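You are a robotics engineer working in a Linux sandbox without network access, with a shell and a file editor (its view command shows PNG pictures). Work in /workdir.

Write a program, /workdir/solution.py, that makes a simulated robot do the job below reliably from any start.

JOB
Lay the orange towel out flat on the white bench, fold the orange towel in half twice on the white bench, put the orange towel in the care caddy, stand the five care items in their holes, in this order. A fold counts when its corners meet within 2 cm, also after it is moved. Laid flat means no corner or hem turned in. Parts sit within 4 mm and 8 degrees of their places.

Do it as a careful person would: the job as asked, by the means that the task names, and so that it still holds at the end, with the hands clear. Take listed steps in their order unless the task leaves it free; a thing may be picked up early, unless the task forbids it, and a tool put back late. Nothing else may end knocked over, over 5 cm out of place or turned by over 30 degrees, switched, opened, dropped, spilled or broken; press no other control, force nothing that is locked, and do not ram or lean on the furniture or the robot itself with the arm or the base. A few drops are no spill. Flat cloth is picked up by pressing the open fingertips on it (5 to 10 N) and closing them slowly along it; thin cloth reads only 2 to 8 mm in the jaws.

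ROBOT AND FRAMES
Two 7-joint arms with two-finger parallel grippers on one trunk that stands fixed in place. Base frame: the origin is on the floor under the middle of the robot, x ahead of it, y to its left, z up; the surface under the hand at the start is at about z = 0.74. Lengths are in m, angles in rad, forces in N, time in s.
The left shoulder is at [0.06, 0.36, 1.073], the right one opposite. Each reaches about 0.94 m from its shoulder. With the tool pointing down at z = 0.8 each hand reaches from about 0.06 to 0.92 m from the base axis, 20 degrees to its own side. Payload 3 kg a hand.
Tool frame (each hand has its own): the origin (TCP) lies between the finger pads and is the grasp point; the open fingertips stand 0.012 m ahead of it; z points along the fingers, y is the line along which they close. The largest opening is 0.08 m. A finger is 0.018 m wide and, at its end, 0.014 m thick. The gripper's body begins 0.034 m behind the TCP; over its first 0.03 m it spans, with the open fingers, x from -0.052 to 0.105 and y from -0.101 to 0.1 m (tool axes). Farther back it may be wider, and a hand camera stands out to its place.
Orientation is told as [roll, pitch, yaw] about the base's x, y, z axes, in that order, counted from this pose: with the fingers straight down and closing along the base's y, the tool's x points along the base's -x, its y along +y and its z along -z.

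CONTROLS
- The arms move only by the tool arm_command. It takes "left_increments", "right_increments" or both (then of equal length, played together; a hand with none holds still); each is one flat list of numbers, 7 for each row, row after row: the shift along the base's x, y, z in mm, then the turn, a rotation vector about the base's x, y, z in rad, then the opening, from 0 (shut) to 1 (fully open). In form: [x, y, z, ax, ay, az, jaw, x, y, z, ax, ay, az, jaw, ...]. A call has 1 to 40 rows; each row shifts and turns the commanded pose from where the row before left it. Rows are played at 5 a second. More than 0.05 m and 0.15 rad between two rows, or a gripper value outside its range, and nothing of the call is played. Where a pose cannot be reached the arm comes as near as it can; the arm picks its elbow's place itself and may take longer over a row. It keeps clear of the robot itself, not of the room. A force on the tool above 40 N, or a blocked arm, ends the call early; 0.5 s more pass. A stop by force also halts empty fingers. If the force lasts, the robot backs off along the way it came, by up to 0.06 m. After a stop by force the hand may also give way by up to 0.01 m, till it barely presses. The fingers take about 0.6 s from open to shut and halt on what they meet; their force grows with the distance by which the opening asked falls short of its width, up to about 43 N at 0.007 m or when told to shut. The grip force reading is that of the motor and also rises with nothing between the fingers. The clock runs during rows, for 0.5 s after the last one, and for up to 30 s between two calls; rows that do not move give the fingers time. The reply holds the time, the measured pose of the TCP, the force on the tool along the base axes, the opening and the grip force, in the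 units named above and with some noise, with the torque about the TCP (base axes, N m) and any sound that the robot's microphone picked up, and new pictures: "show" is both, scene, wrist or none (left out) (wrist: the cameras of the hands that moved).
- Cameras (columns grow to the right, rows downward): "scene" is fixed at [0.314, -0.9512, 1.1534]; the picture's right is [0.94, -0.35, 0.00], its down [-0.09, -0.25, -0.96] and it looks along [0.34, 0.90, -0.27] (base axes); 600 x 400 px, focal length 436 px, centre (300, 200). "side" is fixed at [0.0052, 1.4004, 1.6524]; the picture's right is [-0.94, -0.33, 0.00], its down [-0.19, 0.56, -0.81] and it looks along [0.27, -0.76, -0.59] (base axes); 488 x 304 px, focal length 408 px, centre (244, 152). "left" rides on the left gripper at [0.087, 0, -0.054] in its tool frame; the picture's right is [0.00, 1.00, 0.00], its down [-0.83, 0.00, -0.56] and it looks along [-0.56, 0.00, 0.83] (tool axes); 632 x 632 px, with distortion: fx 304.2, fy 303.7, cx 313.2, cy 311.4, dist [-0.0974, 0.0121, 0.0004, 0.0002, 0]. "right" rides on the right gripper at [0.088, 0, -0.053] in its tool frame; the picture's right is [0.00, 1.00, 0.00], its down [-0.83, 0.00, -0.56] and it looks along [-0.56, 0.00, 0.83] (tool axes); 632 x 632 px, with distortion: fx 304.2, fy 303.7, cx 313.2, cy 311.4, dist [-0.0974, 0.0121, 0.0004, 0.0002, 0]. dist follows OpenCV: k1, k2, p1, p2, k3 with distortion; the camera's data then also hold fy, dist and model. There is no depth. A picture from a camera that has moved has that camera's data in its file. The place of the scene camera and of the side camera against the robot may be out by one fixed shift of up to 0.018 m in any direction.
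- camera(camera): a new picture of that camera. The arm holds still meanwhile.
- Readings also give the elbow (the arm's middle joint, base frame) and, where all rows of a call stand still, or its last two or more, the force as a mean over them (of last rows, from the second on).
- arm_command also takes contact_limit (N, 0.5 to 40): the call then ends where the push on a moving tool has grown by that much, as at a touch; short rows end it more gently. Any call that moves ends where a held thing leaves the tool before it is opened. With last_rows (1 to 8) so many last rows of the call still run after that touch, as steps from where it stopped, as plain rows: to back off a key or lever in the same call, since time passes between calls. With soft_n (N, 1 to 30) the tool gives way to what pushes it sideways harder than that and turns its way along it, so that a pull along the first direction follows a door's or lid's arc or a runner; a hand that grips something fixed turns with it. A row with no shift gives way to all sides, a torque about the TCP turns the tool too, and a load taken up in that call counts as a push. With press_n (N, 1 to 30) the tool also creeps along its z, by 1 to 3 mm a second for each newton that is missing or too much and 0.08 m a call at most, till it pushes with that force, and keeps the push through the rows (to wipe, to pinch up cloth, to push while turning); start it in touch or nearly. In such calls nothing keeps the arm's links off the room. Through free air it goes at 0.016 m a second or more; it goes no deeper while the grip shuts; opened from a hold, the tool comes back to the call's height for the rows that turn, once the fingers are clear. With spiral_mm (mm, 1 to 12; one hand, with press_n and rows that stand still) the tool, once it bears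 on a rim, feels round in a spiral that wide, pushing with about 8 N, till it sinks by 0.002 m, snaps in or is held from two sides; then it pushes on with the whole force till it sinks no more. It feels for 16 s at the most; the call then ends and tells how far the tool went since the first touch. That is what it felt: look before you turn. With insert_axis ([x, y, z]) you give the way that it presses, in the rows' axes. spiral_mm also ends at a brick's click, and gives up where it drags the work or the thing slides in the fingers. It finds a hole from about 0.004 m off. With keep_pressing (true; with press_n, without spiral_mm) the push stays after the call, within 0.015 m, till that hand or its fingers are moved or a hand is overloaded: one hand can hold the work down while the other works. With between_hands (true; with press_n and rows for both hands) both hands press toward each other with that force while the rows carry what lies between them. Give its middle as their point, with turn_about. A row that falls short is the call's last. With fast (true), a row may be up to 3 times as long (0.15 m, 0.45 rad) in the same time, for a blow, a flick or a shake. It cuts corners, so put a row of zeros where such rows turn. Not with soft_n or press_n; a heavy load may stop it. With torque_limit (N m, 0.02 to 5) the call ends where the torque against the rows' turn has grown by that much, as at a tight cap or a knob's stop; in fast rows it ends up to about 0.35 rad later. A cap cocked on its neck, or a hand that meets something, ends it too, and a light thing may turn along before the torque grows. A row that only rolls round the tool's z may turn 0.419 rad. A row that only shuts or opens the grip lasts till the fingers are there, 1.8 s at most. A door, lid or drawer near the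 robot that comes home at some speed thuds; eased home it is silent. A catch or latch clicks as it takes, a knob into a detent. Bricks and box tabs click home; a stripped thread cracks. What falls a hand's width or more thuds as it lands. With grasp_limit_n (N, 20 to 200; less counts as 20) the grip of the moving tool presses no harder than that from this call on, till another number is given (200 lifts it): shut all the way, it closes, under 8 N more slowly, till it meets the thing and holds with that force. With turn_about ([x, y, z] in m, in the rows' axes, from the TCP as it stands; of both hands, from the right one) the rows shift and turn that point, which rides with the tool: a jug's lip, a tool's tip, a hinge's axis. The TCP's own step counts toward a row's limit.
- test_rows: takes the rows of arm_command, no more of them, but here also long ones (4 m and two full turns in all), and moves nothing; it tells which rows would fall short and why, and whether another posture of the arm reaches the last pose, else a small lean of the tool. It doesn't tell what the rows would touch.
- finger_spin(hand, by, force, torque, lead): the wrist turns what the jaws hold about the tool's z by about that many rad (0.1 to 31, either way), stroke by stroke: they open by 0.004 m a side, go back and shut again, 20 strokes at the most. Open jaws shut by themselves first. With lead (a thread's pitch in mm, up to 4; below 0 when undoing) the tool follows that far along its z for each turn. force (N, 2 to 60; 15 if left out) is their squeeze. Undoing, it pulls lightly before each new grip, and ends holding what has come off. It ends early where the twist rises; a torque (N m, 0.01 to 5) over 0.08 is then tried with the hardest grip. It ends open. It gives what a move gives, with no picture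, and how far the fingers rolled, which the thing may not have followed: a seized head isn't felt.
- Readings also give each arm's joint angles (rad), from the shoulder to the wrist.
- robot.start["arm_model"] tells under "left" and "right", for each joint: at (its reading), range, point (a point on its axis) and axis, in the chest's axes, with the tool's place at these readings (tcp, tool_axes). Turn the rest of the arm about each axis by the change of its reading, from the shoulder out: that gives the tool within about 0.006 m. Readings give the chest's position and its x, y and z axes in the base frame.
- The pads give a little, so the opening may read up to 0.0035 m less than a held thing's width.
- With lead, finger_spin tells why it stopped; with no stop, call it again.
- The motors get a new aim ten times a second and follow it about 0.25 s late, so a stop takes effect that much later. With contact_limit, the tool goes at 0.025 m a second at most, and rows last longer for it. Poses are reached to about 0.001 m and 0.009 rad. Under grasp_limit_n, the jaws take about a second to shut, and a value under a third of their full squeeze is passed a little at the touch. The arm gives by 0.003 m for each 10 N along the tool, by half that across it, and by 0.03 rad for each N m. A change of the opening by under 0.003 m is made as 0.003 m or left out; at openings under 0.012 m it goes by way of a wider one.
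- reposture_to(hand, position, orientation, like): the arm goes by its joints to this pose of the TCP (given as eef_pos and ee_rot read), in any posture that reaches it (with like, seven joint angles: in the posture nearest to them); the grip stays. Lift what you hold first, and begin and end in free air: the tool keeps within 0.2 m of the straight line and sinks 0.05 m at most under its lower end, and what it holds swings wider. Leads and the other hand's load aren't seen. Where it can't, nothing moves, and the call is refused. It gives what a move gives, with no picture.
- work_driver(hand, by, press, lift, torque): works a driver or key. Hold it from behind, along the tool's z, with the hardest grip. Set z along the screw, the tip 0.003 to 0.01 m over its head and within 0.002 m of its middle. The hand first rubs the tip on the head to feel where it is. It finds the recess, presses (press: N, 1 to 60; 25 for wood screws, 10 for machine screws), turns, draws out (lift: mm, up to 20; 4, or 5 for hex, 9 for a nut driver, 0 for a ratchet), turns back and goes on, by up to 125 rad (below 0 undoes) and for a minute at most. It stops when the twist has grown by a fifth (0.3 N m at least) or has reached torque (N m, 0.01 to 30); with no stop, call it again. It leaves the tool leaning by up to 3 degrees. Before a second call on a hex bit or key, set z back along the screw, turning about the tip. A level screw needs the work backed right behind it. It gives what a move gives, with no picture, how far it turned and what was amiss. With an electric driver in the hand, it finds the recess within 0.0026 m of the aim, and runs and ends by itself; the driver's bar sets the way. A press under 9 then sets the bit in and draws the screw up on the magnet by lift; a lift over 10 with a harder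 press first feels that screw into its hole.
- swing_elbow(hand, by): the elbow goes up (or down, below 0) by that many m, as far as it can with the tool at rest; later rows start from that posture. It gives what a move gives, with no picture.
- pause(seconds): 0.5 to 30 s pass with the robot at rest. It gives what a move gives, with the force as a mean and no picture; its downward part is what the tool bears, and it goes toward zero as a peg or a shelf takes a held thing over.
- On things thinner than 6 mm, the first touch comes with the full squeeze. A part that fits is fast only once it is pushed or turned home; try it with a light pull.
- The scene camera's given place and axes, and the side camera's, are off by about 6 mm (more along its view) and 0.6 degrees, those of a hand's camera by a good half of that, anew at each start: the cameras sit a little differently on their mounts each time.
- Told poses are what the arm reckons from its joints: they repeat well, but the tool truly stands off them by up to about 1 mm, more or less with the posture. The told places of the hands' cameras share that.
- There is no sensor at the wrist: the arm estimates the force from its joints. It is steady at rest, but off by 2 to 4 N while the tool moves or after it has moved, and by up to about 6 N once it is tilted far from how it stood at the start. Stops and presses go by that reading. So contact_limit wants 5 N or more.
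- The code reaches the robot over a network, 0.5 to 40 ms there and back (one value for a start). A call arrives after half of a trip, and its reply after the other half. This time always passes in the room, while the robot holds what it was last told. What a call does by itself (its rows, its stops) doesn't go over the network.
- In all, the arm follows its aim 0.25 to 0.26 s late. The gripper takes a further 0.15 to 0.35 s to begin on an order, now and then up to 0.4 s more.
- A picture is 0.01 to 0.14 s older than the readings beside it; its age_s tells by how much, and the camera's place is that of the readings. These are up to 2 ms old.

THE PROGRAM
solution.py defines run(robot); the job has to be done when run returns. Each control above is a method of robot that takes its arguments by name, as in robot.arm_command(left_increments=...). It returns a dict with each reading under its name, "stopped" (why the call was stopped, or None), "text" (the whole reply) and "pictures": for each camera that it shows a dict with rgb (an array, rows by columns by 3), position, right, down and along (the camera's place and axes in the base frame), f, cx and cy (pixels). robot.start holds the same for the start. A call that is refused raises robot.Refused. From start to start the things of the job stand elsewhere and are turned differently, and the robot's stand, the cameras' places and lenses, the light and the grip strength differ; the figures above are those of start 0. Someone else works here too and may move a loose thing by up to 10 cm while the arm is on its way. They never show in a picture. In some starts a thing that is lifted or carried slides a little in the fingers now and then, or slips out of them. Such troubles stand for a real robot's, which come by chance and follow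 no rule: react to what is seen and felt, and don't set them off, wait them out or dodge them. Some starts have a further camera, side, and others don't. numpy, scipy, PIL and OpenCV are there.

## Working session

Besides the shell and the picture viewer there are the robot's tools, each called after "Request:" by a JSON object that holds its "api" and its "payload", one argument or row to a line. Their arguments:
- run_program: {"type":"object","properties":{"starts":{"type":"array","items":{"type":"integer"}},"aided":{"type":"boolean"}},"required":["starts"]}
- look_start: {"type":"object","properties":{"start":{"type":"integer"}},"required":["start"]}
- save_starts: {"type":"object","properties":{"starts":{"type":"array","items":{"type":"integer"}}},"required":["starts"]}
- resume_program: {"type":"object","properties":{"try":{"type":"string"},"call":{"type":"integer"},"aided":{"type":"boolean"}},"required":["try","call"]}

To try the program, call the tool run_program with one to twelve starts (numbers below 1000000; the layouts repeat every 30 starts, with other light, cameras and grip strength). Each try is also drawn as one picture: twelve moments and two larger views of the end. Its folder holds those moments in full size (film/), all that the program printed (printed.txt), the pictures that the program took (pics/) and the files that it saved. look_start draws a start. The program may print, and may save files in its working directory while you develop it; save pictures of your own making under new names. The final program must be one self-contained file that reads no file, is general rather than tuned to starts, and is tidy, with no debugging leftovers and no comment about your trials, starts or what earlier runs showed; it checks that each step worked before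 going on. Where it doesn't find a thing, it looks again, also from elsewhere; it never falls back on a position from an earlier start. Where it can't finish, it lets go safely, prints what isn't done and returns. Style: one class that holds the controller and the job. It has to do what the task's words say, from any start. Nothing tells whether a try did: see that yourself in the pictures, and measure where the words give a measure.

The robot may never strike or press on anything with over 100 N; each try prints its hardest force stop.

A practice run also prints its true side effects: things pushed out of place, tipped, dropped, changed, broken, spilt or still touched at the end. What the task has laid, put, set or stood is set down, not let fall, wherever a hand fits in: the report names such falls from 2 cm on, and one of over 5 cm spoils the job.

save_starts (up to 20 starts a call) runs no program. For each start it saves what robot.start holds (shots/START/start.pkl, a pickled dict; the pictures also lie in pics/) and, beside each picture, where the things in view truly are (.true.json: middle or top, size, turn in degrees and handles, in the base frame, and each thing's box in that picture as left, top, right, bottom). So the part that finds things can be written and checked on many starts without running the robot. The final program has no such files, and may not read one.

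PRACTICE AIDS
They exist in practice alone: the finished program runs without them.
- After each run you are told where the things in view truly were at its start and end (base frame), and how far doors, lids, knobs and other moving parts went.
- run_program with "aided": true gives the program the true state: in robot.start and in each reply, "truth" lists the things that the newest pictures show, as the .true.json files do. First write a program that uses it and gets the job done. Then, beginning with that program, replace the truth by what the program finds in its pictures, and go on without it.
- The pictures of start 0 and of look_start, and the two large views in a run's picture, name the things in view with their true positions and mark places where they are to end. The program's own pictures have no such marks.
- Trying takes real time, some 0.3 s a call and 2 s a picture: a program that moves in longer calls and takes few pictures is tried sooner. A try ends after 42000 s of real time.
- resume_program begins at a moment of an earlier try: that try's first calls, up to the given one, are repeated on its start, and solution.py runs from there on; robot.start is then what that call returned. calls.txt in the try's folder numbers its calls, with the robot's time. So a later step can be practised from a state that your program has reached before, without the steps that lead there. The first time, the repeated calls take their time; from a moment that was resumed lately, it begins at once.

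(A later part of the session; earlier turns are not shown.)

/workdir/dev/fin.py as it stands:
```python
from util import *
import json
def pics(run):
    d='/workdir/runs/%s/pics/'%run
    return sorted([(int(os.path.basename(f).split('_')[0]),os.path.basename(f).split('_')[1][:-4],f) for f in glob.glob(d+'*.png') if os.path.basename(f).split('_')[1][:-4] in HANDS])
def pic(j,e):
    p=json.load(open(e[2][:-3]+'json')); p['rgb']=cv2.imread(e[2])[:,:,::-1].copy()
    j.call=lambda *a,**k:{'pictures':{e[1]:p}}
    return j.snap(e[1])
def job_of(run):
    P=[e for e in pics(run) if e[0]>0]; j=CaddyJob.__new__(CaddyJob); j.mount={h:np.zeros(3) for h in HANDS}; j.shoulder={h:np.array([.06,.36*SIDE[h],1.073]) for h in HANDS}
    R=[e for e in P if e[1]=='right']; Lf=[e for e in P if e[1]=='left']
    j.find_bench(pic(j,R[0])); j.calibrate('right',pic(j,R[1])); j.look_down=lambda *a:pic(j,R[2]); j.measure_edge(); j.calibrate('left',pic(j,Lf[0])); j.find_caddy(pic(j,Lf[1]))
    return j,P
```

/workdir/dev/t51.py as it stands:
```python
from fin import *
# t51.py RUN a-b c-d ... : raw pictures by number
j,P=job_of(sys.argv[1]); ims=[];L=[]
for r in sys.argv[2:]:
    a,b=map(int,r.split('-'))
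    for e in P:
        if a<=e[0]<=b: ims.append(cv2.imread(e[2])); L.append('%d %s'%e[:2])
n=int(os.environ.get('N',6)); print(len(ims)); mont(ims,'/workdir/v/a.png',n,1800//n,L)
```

View /workdir/v/a.png

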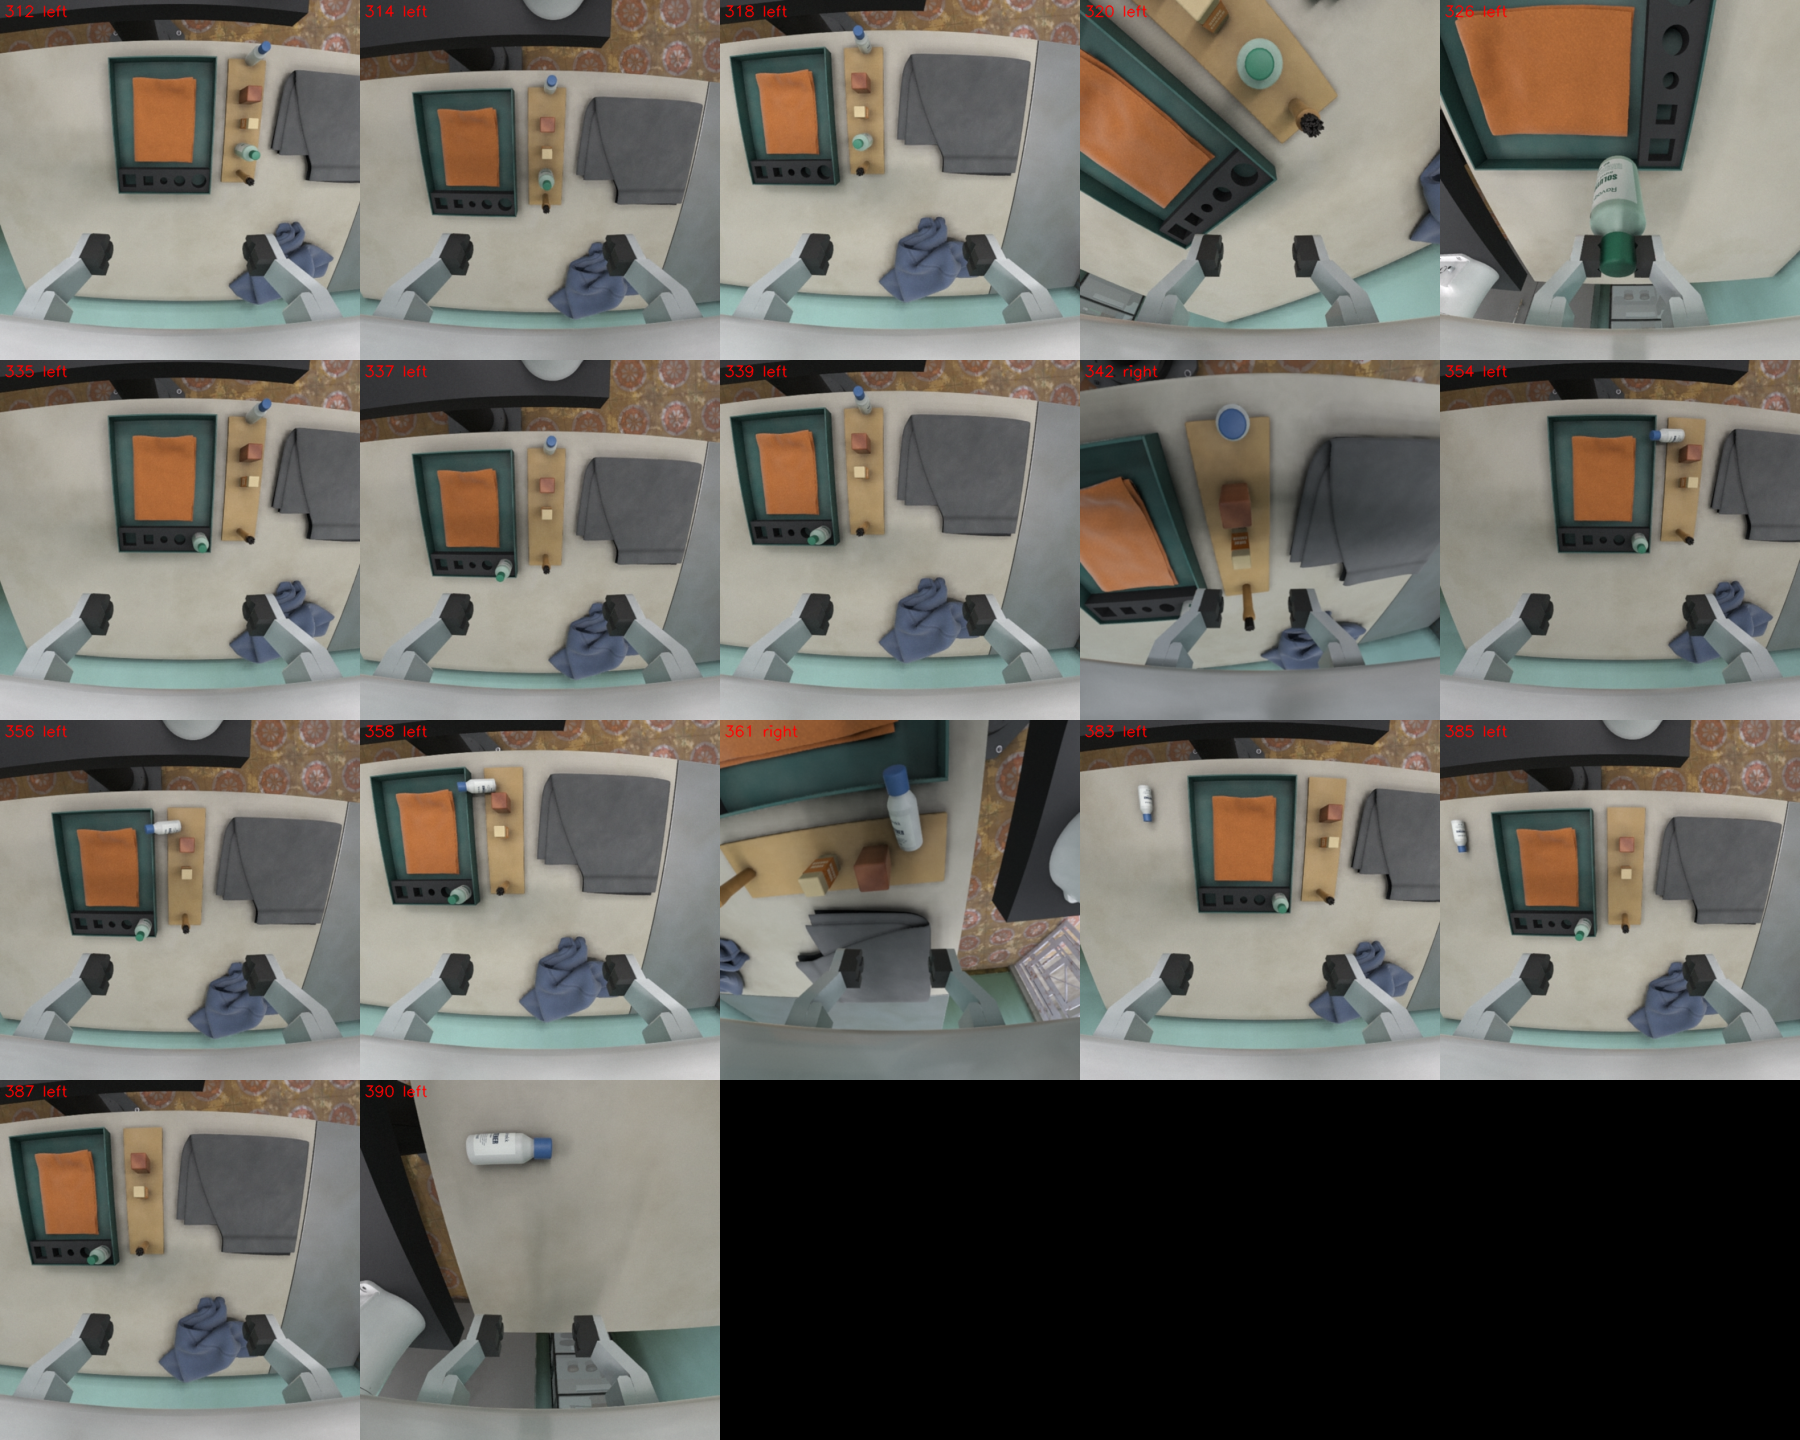

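```bash
cd /workdir/dev; cat t55.py; cat p3_fold.py
```

```text
from fin import *
ims=[];L=[]
for s in sys.argv[1:]:
    j,P=job_of(s); R=[]
    for e in P:
        q=json.load(open(e[2][:-3]+'json'))
        if e[1]=='right' and abs(q['position'][2]-0.95)<0.004 and q['position'][1]<j.caddy['middle'][1]+0.1: R.append((e,q))
    print(s,[e[0] for e,q in R])
    R=R[-6:]
    for e,q in [R[0]]*(6-len(R))+R:
        p=pic(j,e); c=np.array(q['position'][:2]); v=j.top_down(p,c-0.05,c+0.05,0.748,cell=0.00033)[::-1,::-1,::-1].copy()
        ims.append(v); L.append('%s %d'%(s[-3:],e[0]))
mont(ims,'/workdir/v/a.png',6,300,L)
    # ------------------------------------------------------------------ folding and stowing

    def hem_middle(self, hand, near, far):
        """The grip at the middle of a short hem, by a picture from straight above it; None if the hem has moved."""
        hem = unit(far["apex"] - near["apex"])
        inside = -SIDE[hand] * perp(hem)
        spot = (near["apex"] + far["apex"]) / 2
        self.twist[hand], self.jaw[hand] = 0.0, PINCH_GAP
        self.travel(hand, self.aloft(hand, spot + 0.04 * inside, BENCH_Z + 0.2, self.facing(hand, spot, inside)))
        outline, ends = self.outline(self.snap(hand), spot, 0.2), []
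        for corner in (near, far) if outline is not None else ():
            close = outline[np.linalg.norm(outline - corner["apex"], axis=1) < 0.03]
            if len(close):
                ends.append(close[np.abs(cross(hem, close - close[np.argmin(close @ corner["inward"])])) < 0.02])
        if len(ends) < 2:
            return None
        along = (np.percentile(ends[0] @ hem, 10) + np.percentile(ends[1] @ hem, 90)) / 2
        across = np.median(outline[np.linalg.norm(outline - spot, axis=1) < 0.04] @ inside)
        return (along + 0.002) * hem + (across + FROM_CORNER) * inside, inside, None

    def fold_lengthwise(self, outline):
        """Both hands pinch up the towel's long middle line, so that its halves hang together, and lay it down so."""
        near_left, near_right, far_right, far_left = self.corners(outline)
        grips = {"left": self.hem_middle("left", near_left, far_left),
                 "right": self.hem_middle("right", near_right, far_right)}
        if not all(grip and self.can_pinch(h, grip) and self.hover(h, grip) for h, grip in grips.items()):
            return False
        for _ in range(3):
            self.pinch({h: grip for h, grip in grips.items() if not self.holds_cloth(h)})
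            if all(self.holds_cloth(h) for h in HANDS):
                break
        else:
            return False
        end = (0.43, self.place_for_towel()[1] - FROM_CORNER)
        if not self.spread(self.apart(), TOWEL_SHORT / 2 - 0.006, end, -1):
            return False
        self.let_go(HANDS)
        return True

    @staticmethod
    def ends_of(outline):
        """The middles of the folded towel's right and left end, and its widths there."""
        along = perp(toward(wrap(np.radians(cv2.minAreaRect((outline / PIXEL).astype(np.float32))[2]), np.pi / 2)))
        u, v = outline @ along, outline @ perp(along)
        middles, widths = [], []
        for depth in (u - u.min(), u.max() - u):
            sides = v[np.abs(depth - min(0.035, depth.max() / 2)) < 0.01]
            middle = (sides.max() + sides.min()) / 2
            end = u[(depth < depth.max() / 2) & (np.abs(v - middle) < 0.35 * np.ptp(sides))]
            middles.append((np.median(end) if len(end) else u[np.argmin(depth)]) * along + middle * perp(along))
            widths.append(np.ptp(sides))
        return *middles, widths

    def end_now(self, picture, middle, way):
        """Where a close picture shows the towel's colour to end, going that way near a point; or None."""
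        steps = np.arange(-0.045, 0.04, PIXEL)
        points = middle + steps[:, None, None] * way + np.arange(-0.04, 0.04, 0.002)[:, None] * perp(way)
        pixels = self.pixels(picture, np.dstack([points, np.full(points.shape[:2], BENCH_Z + 0.003)]))
        colours = np.log(picture["rgb"][pixels[..., 1], pixels[..., 0]] + 4.0)
        cloth = np.median(colours[:10], axis=(0, 1))
        unlike = np.median(np.abs(colours - cloth).max(2), axis=1)
        end = np.argmax(np.cumsum(0.25 - np.minimum(unlike, 0.5)))
        return middle + steps[end] * way if cloth[0] - cloth[2] > 0.44 and end < len(steps) - 5 else None

    def slide_to_edge(self, outline, layers):
        """Slides the folded towel until its right end juts over the bench's edge; the middles of its ends, or None."""
        right, left, _ = self.ends_of(outline)
        length = dist(right, left)
        for _ in range(5):
            way = unit(left - right)
            right, yaw = left - length * way, heading(-perp(way))
            right = self.end_now(self.look_down("right", right, 0.2), right, -way)
            if right is None:
                return None
            pull = (right[1] - self.right_y + OVERHANG) / way[1]
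            if abs(pull) < 0.0035:
                return right, left
            spot = right + (0.06 - min(pull, 0)) * way
            self.jaw["right"] = PINCH_GAP
            self.travel("right", pose(spot, BENCH_Z + 0.07, yaw), BENCH_Z + 0.1)
            if self.go("right", pose(spot, BENCH_Z + TIP + 0.012 + LAYER * layers, yaw), step=0.02, rest=1):
                self.press(["right"], layers)
                self.go("right", self.here("right") - np.r_[(pull + 0.002 * np.sign(pull)) * way, 0, 0, 0, 0], step=0.008)
            self.go("right", self.raised("right", 0.06), step=0.02)
            right, left, _ = self.ends_of(self.look_at_towel())
        return None

    def take_end(self, right, way, gap, thickest):
        """Takes the end that juts over the edge by its faces, with level fingers; the lower one strokes it up."""
        edge = right + (self.right_y - right[1]) / way[1] * way

        def at(out, z, lean=1.57):
            return pose(edge - (TIP + out) * way, BENCH_Z + z, heading(-perp(way)), lean * way)

        self.jaw["right"] = gap
        if not self.travel("right", at(0.05, 0.12, 1.2)):
            return False
        for out, stroke in ((0.0035, 0.0025), (0.002, 0.005), (0.002, 0.001)):
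            if (self.go("right", at(0.035, gap / 2 - 0.017), step=0.03)
                    and self.go("right", at(out, gap / 2 - 0.017), step=0.008, contact_limit=8)
                    and self.go("right", at(out + stroke, gap / 2 + 0.002), step=0.006)
                    and self.play({"right": [[0, 0, -1000 * (gap - 0.012) / 8, 0, 0, 0, opening]
                                             for opening in np.linspace(gap, 0.012, 5)[1:]]})):
                self.set_jaws(["right"], 0.0)
            if self.jaw["right"] == 0 and 0.0022 < self.width("right") < thickest:
                return True
            self.set_jaws(["right"], gap)
            self.go("right", at(0.035, 0.006), step=0.015)
        self.go("right", at(0.05, 0.15, 1.2), step=0.03)
        return False

    def fold_across(self, outline):
        """The right hand carries the right end of the strip over to the left one, which it keeps in sight."""
        ends = self.slide_to_edge(outline, 2)
        if ends is None:
            return False
        way = unit(ends[1] - ends[0])
        right, left = ends - 0.024 * perp(way)      # held nearer to its two corners, they cannot curl under
        if not self.take_end(right, way, 0.044, 0.0036):
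            return False
        start = self.here("right")
        flap = (start[:2] - right) @ way + 0.0145

        def carry(origin, *marks):
            return self.go("right", *(pose(origin + shift * way, BENCH_Z + z, start[5], lean * way)
                                      for shift, z, lean in marks), step=0.018, rest=1) and self.holds_cloth("right")

        if not carry(start[:2], (0.01, 0.05, 1.1), (0.035, 0.075, 0.6), (0.08, 0.105, 0.2), (0.18, 0.15, 0.0)):
            return False
        left = self.end_now(self.snap("right"), left, way)
        if left is None or not (carry(left - flap * way, (-0.09, 0.12, 0.0), (-0.053, 0.075, 0.0))
                                and carry(left - flap * way, (-0.01, 0.045, -0.1), (0.0, 0.024, 0.0))):
            return False
        self.let_go(["right"])
        return True

    def seams(self, picture, outline, z, margin):
        """The points where the towel's top shows a hem or a fold, farther than `margin` inside its outline."""
        low, high = outline.min(0) - 0.01, outline.max(0) + 0.01
        shade = np.log(self.top_down(picture, low, high, z)[..., 0].astype(np.float32) + 4)
        lines = np.abs(cv2.GaussianBlur(shade, (0, 0), 2.5) - cv2.GaussianBlur(shade, (0, 0), 1.2))
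        cloth = cv2.fillPoly(np.zeros(shade.shape, np.uint8), [np.rint((outline - low)[:, ::-1] / PIXEL).astype(np.int32)], 1)
        inside = PIXEL * cv2.distanceTransform(cloth, cv2.DIST_L2, 3) > margin
        found = inside & (lines > max(0.035, 8 * np.median(lines[inside])))
        labels, stats = cv2.connectedComponentsWithStats(found.astype(np.uint8))[1:3]
        return low + PIXEL * np.argwhere(found & (stats[labels, 4] >= 8))

    def inspect(self, folds):
        """The outline of the folded towel if it has the size that it should, else None; and the seams on its top."""
        z = BENCH_Z + LAYER * 2 * folds
        self.park("left")
        picture = self.look_down("right", self.look_at_towel().mean(0), 0.3)
        outline = self.outline(picture, z=z)
        if outline is None:
            return None, ()
        sides = PIXEL * np.sort(cv2.minAreaRect((outline / PIXEL).astype(np.float32))[1])
        if np.abs(sides - [TOWEL_SHORT / 2, TOWEL_LONG / folds]).max() > 0.018 or self.area(outline) < 0.9 * sides.prod():
            return None, ()
        return outline, self.seams(picture, outline, z, 0.026 / folds)

    def layers_meet(self, corner, layers, margin=0.014):
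        """Whether a picture from straight above a corner shows no layer that stops `margin` short of it or is turned in."""
        z = BENCH_Z + LAYER * layers
        picture = self.look_over("right", np.r_[corner["apex"], z], 0.0)
        outline = self.outline(picture, corner["apex"], 0.07, z)
        if outline is None or self.tip_at(outline, np.argmin(outline @ corner["inward"]), slice(18, 45))["blunt"] > 0.012:
            return False
        seams = self.seams(picture, outline, z, margin)
        return not (np.linalg.norm(seams - corner["apex"], axis=1) < 0.05).any()

    def neaten(self, corner, layers, margin=0.014):
        """Brushes and pats a corner of the folded towel down until its layers are seen to meet."""
        start, spot, end = (corner["apex"] + inside * corner["inward"] for inside in (0.065, 0.018, 0.003))
        spot = self.short_of_wall(spot, self.in_caddy(start))[0]
        for _ in range(2):
            self.brush(start, end, [0.0015 + 0.0025 * layers] * 2)
            pat = [pose(spot, BENCH_Z + z, self.here("right")[5]) for z in (0.05, TIP + 0.018)]
            if self.go("right", *pat, step=0.02, rest=1):
                self.press(["right"], layers)
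            if self.layers_meet(corner, layers, margin):
                return True
        return False

    def turn_back_ears(self):
        """Brushes flat what has flopped over at the packet's open end; its outline if its four corners then meet."""
        for stroke in range(4):
            outline, seams = self.inspect(2)
            if outline is None:
                return None
            seams = seams[seams[:, 1] > outline[:, 1].min() + 0.045]    # a stroke from beyond the fold would push it away
            if len(seams) == 0:
                return outline
            creased, *_, loose = self.corners(outline)
            depths = (seams - creased["apex"]) @ unit(creased["inward"] + [0.3, 0])
            if stroke > 1 and depths.max() < 0.07:      # the crease may stay a little arched
                return outline
            corner = min((creased, loose), key=lambda one: dist(one["apex"], seams.mean(0)))
            tip = seams[np.argmax(depths if corner is creased else (seams - loose["apex"]) @ loose["inward"])]
            way = unit(corner["apex"] - tip)
            self.brush(tip - 0.02 * way, corner["apex"] + 0.01 * way, (0.0115, 0.0145, 0.0145, 0.022, 0.03))
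        return None

    def stow(self, outline):
        """Takes the packet by its fold, lets it hang straight, trails it over the rack and lays it in the compartment."""
        self.look_for_caddy()
        self.park("left", far=True)
        ends = self.slide_to_edge(outline, 4)
        if ends is None:
            return False
        way = unit(ends[1] - ends[0])
        if not self.take_end(ends[0], way, 0.056, 0.015):
            return False
        at, yaw = self.here("right"), heading(perp(self.caddy["along"]))
        lift = [pose(at[:2] + shift * way, BENCH_Z + z, at[5], lean * way)
                for shift, z, lean in ((0.0, 0.05, 1.1), (0.04, 0.16, 0.3), (0.12, 0.26, 0.0))]
        lay = [self.aloft("right", self.caddy_point(along, 0), BENCH_Z + z, yaw) for along, z in (
            (0.2, 0.26), (0.2, 0.207), (0.1, 0.182), (0.02, 0.123), (-0.052, 0.072), (-0.08, 0.055), (-0.08, 0.034))]
        for poses, step in ((lift, 0.02), (lay[:2], 0.025), (lay[2:], 0.015)):
            self.go("right", *poses, step=step, rest=3)
            if not self.holds_cloth("right"):
                return False
        self.let_go(["right"])
        return True

    def lies_stowed(self, tidy=False):
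        """Whether the towel is seen to lie in the compartment, neatly folded; `tidy` first pats its loose corner down."""
        outline, seams = self.inspect(2)
        if outline is None:
            return False
        offsets, along, loose = outline - self.caddy_point(-0.03, 0), self.caddy["along"], self.corners(outline)[3]
        if np.abs(offsets @ along).max() > 0.126 or np.abs(cross(along, offsets)).max() > 0.116:
            return False
        if tidy:        # the caddy's floor is about as thick as two more layers
            return self.neaten(loose, 6) and self.lies_stowed()
        return len(seams) == 0 and self.layers_meet(loose, 6)

    def fold_and_stow(self, margin):
        """Takes the towel from flat to stowed, its first fold true to `margin`; False where a step fails its check."""
        if not self.fold_lengthwise(self.lay_flat()):
            return False
        outline, seams = self.inspect(1)
        if outline is None or len(seams) or not all(self.neaten(one, 2, margin) for one in self.corners(outline)[2:]):
            return False
        outline = self.turn_back_ears() if self.fold_across(outline) else None
        if outline is None or not self.neaten(self.corners(outline)[3], 4, 0.016):
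            return False
        return self.stow(outline) and self.lies_stowed(tidy=True)
```

View /workdir/runs/084_start788/film.png

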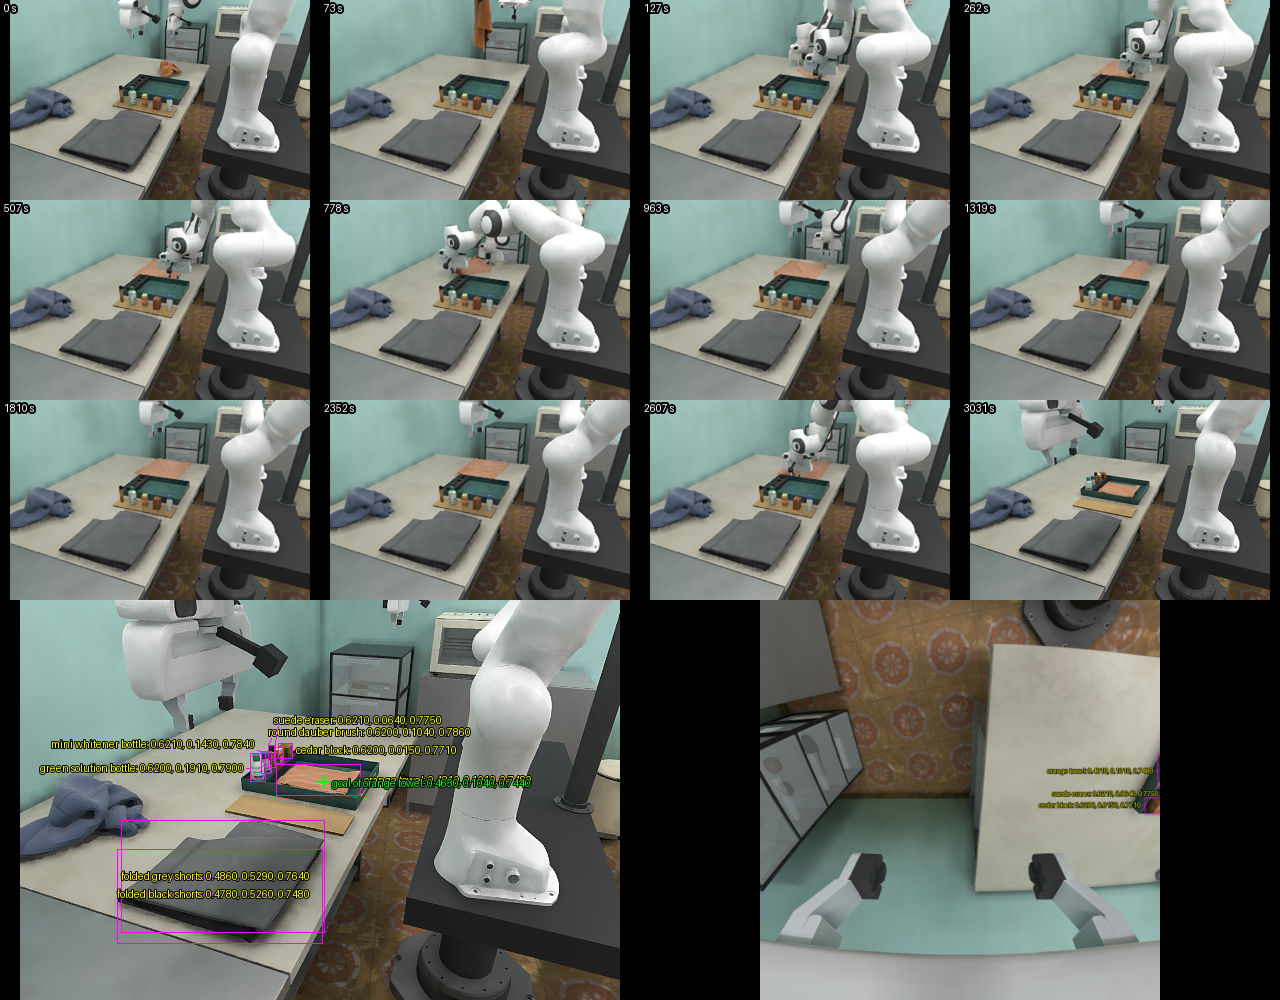

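```bash
cd /workdir/dev; python t55.py 084_start788 084_start781 084_start787 084_start791 084_start792
```

```text
084_start788 [663, 680, 943, 1041, 1050, 1059, 1070, 1079, 1398, 1404, 1530]
084_start781 [325, 333, 385, 430, 436, 565]
084_start787 [509, 517, 566, 609, 615, 754]
084_start791 [226, 287, 339, 469]
084_start792 [62, 355, 464, 588]
```

View /workdir/v/a.png

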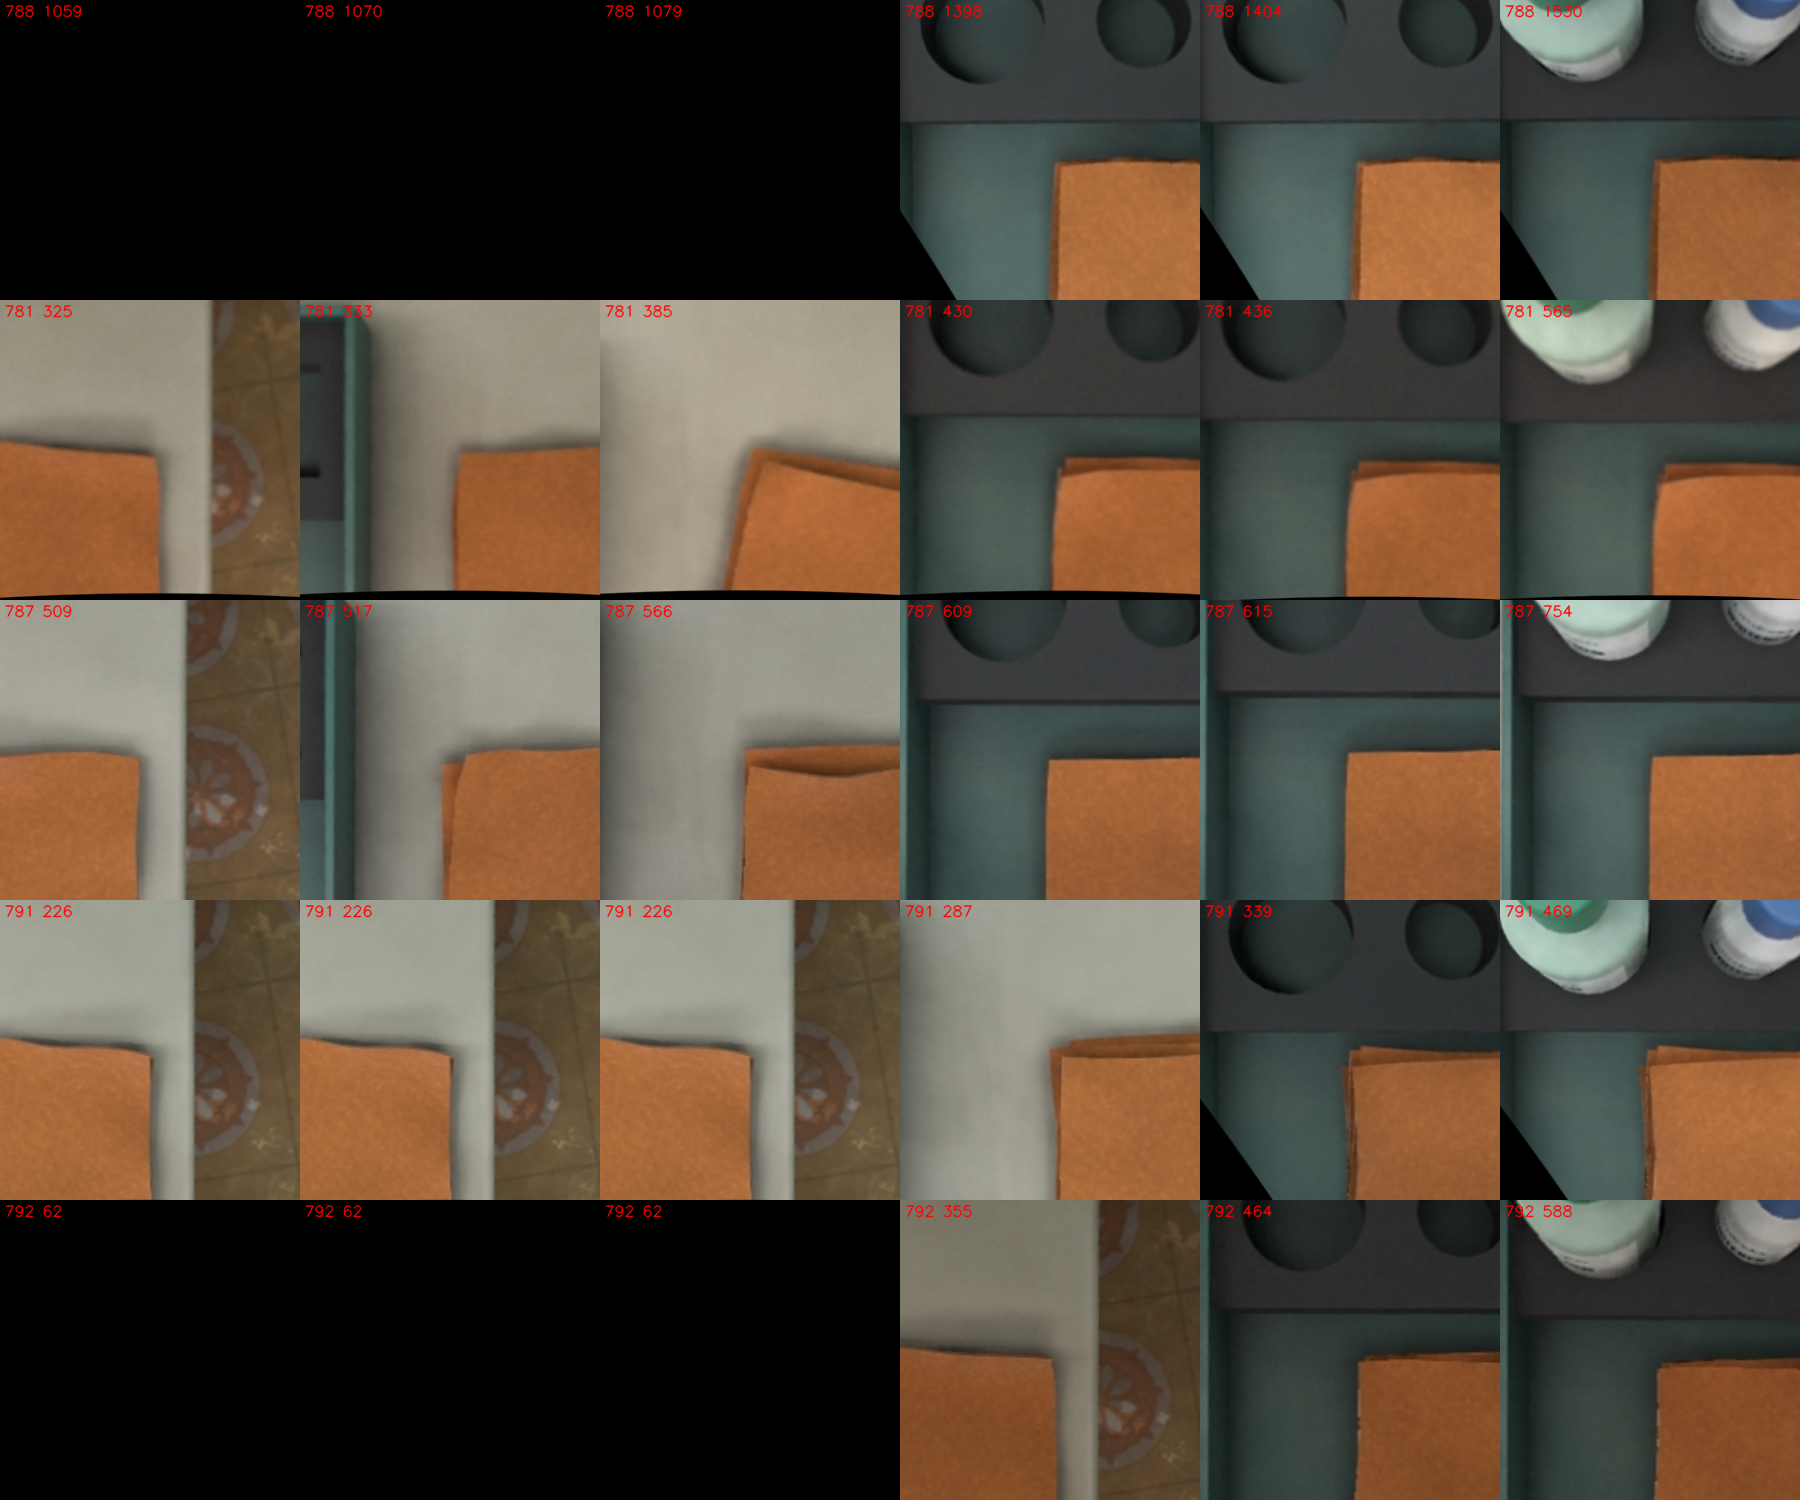

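```bash
cd /workdir/dev; N=6 python t51.py 084_start788 1262-1398
```

```text
22
```

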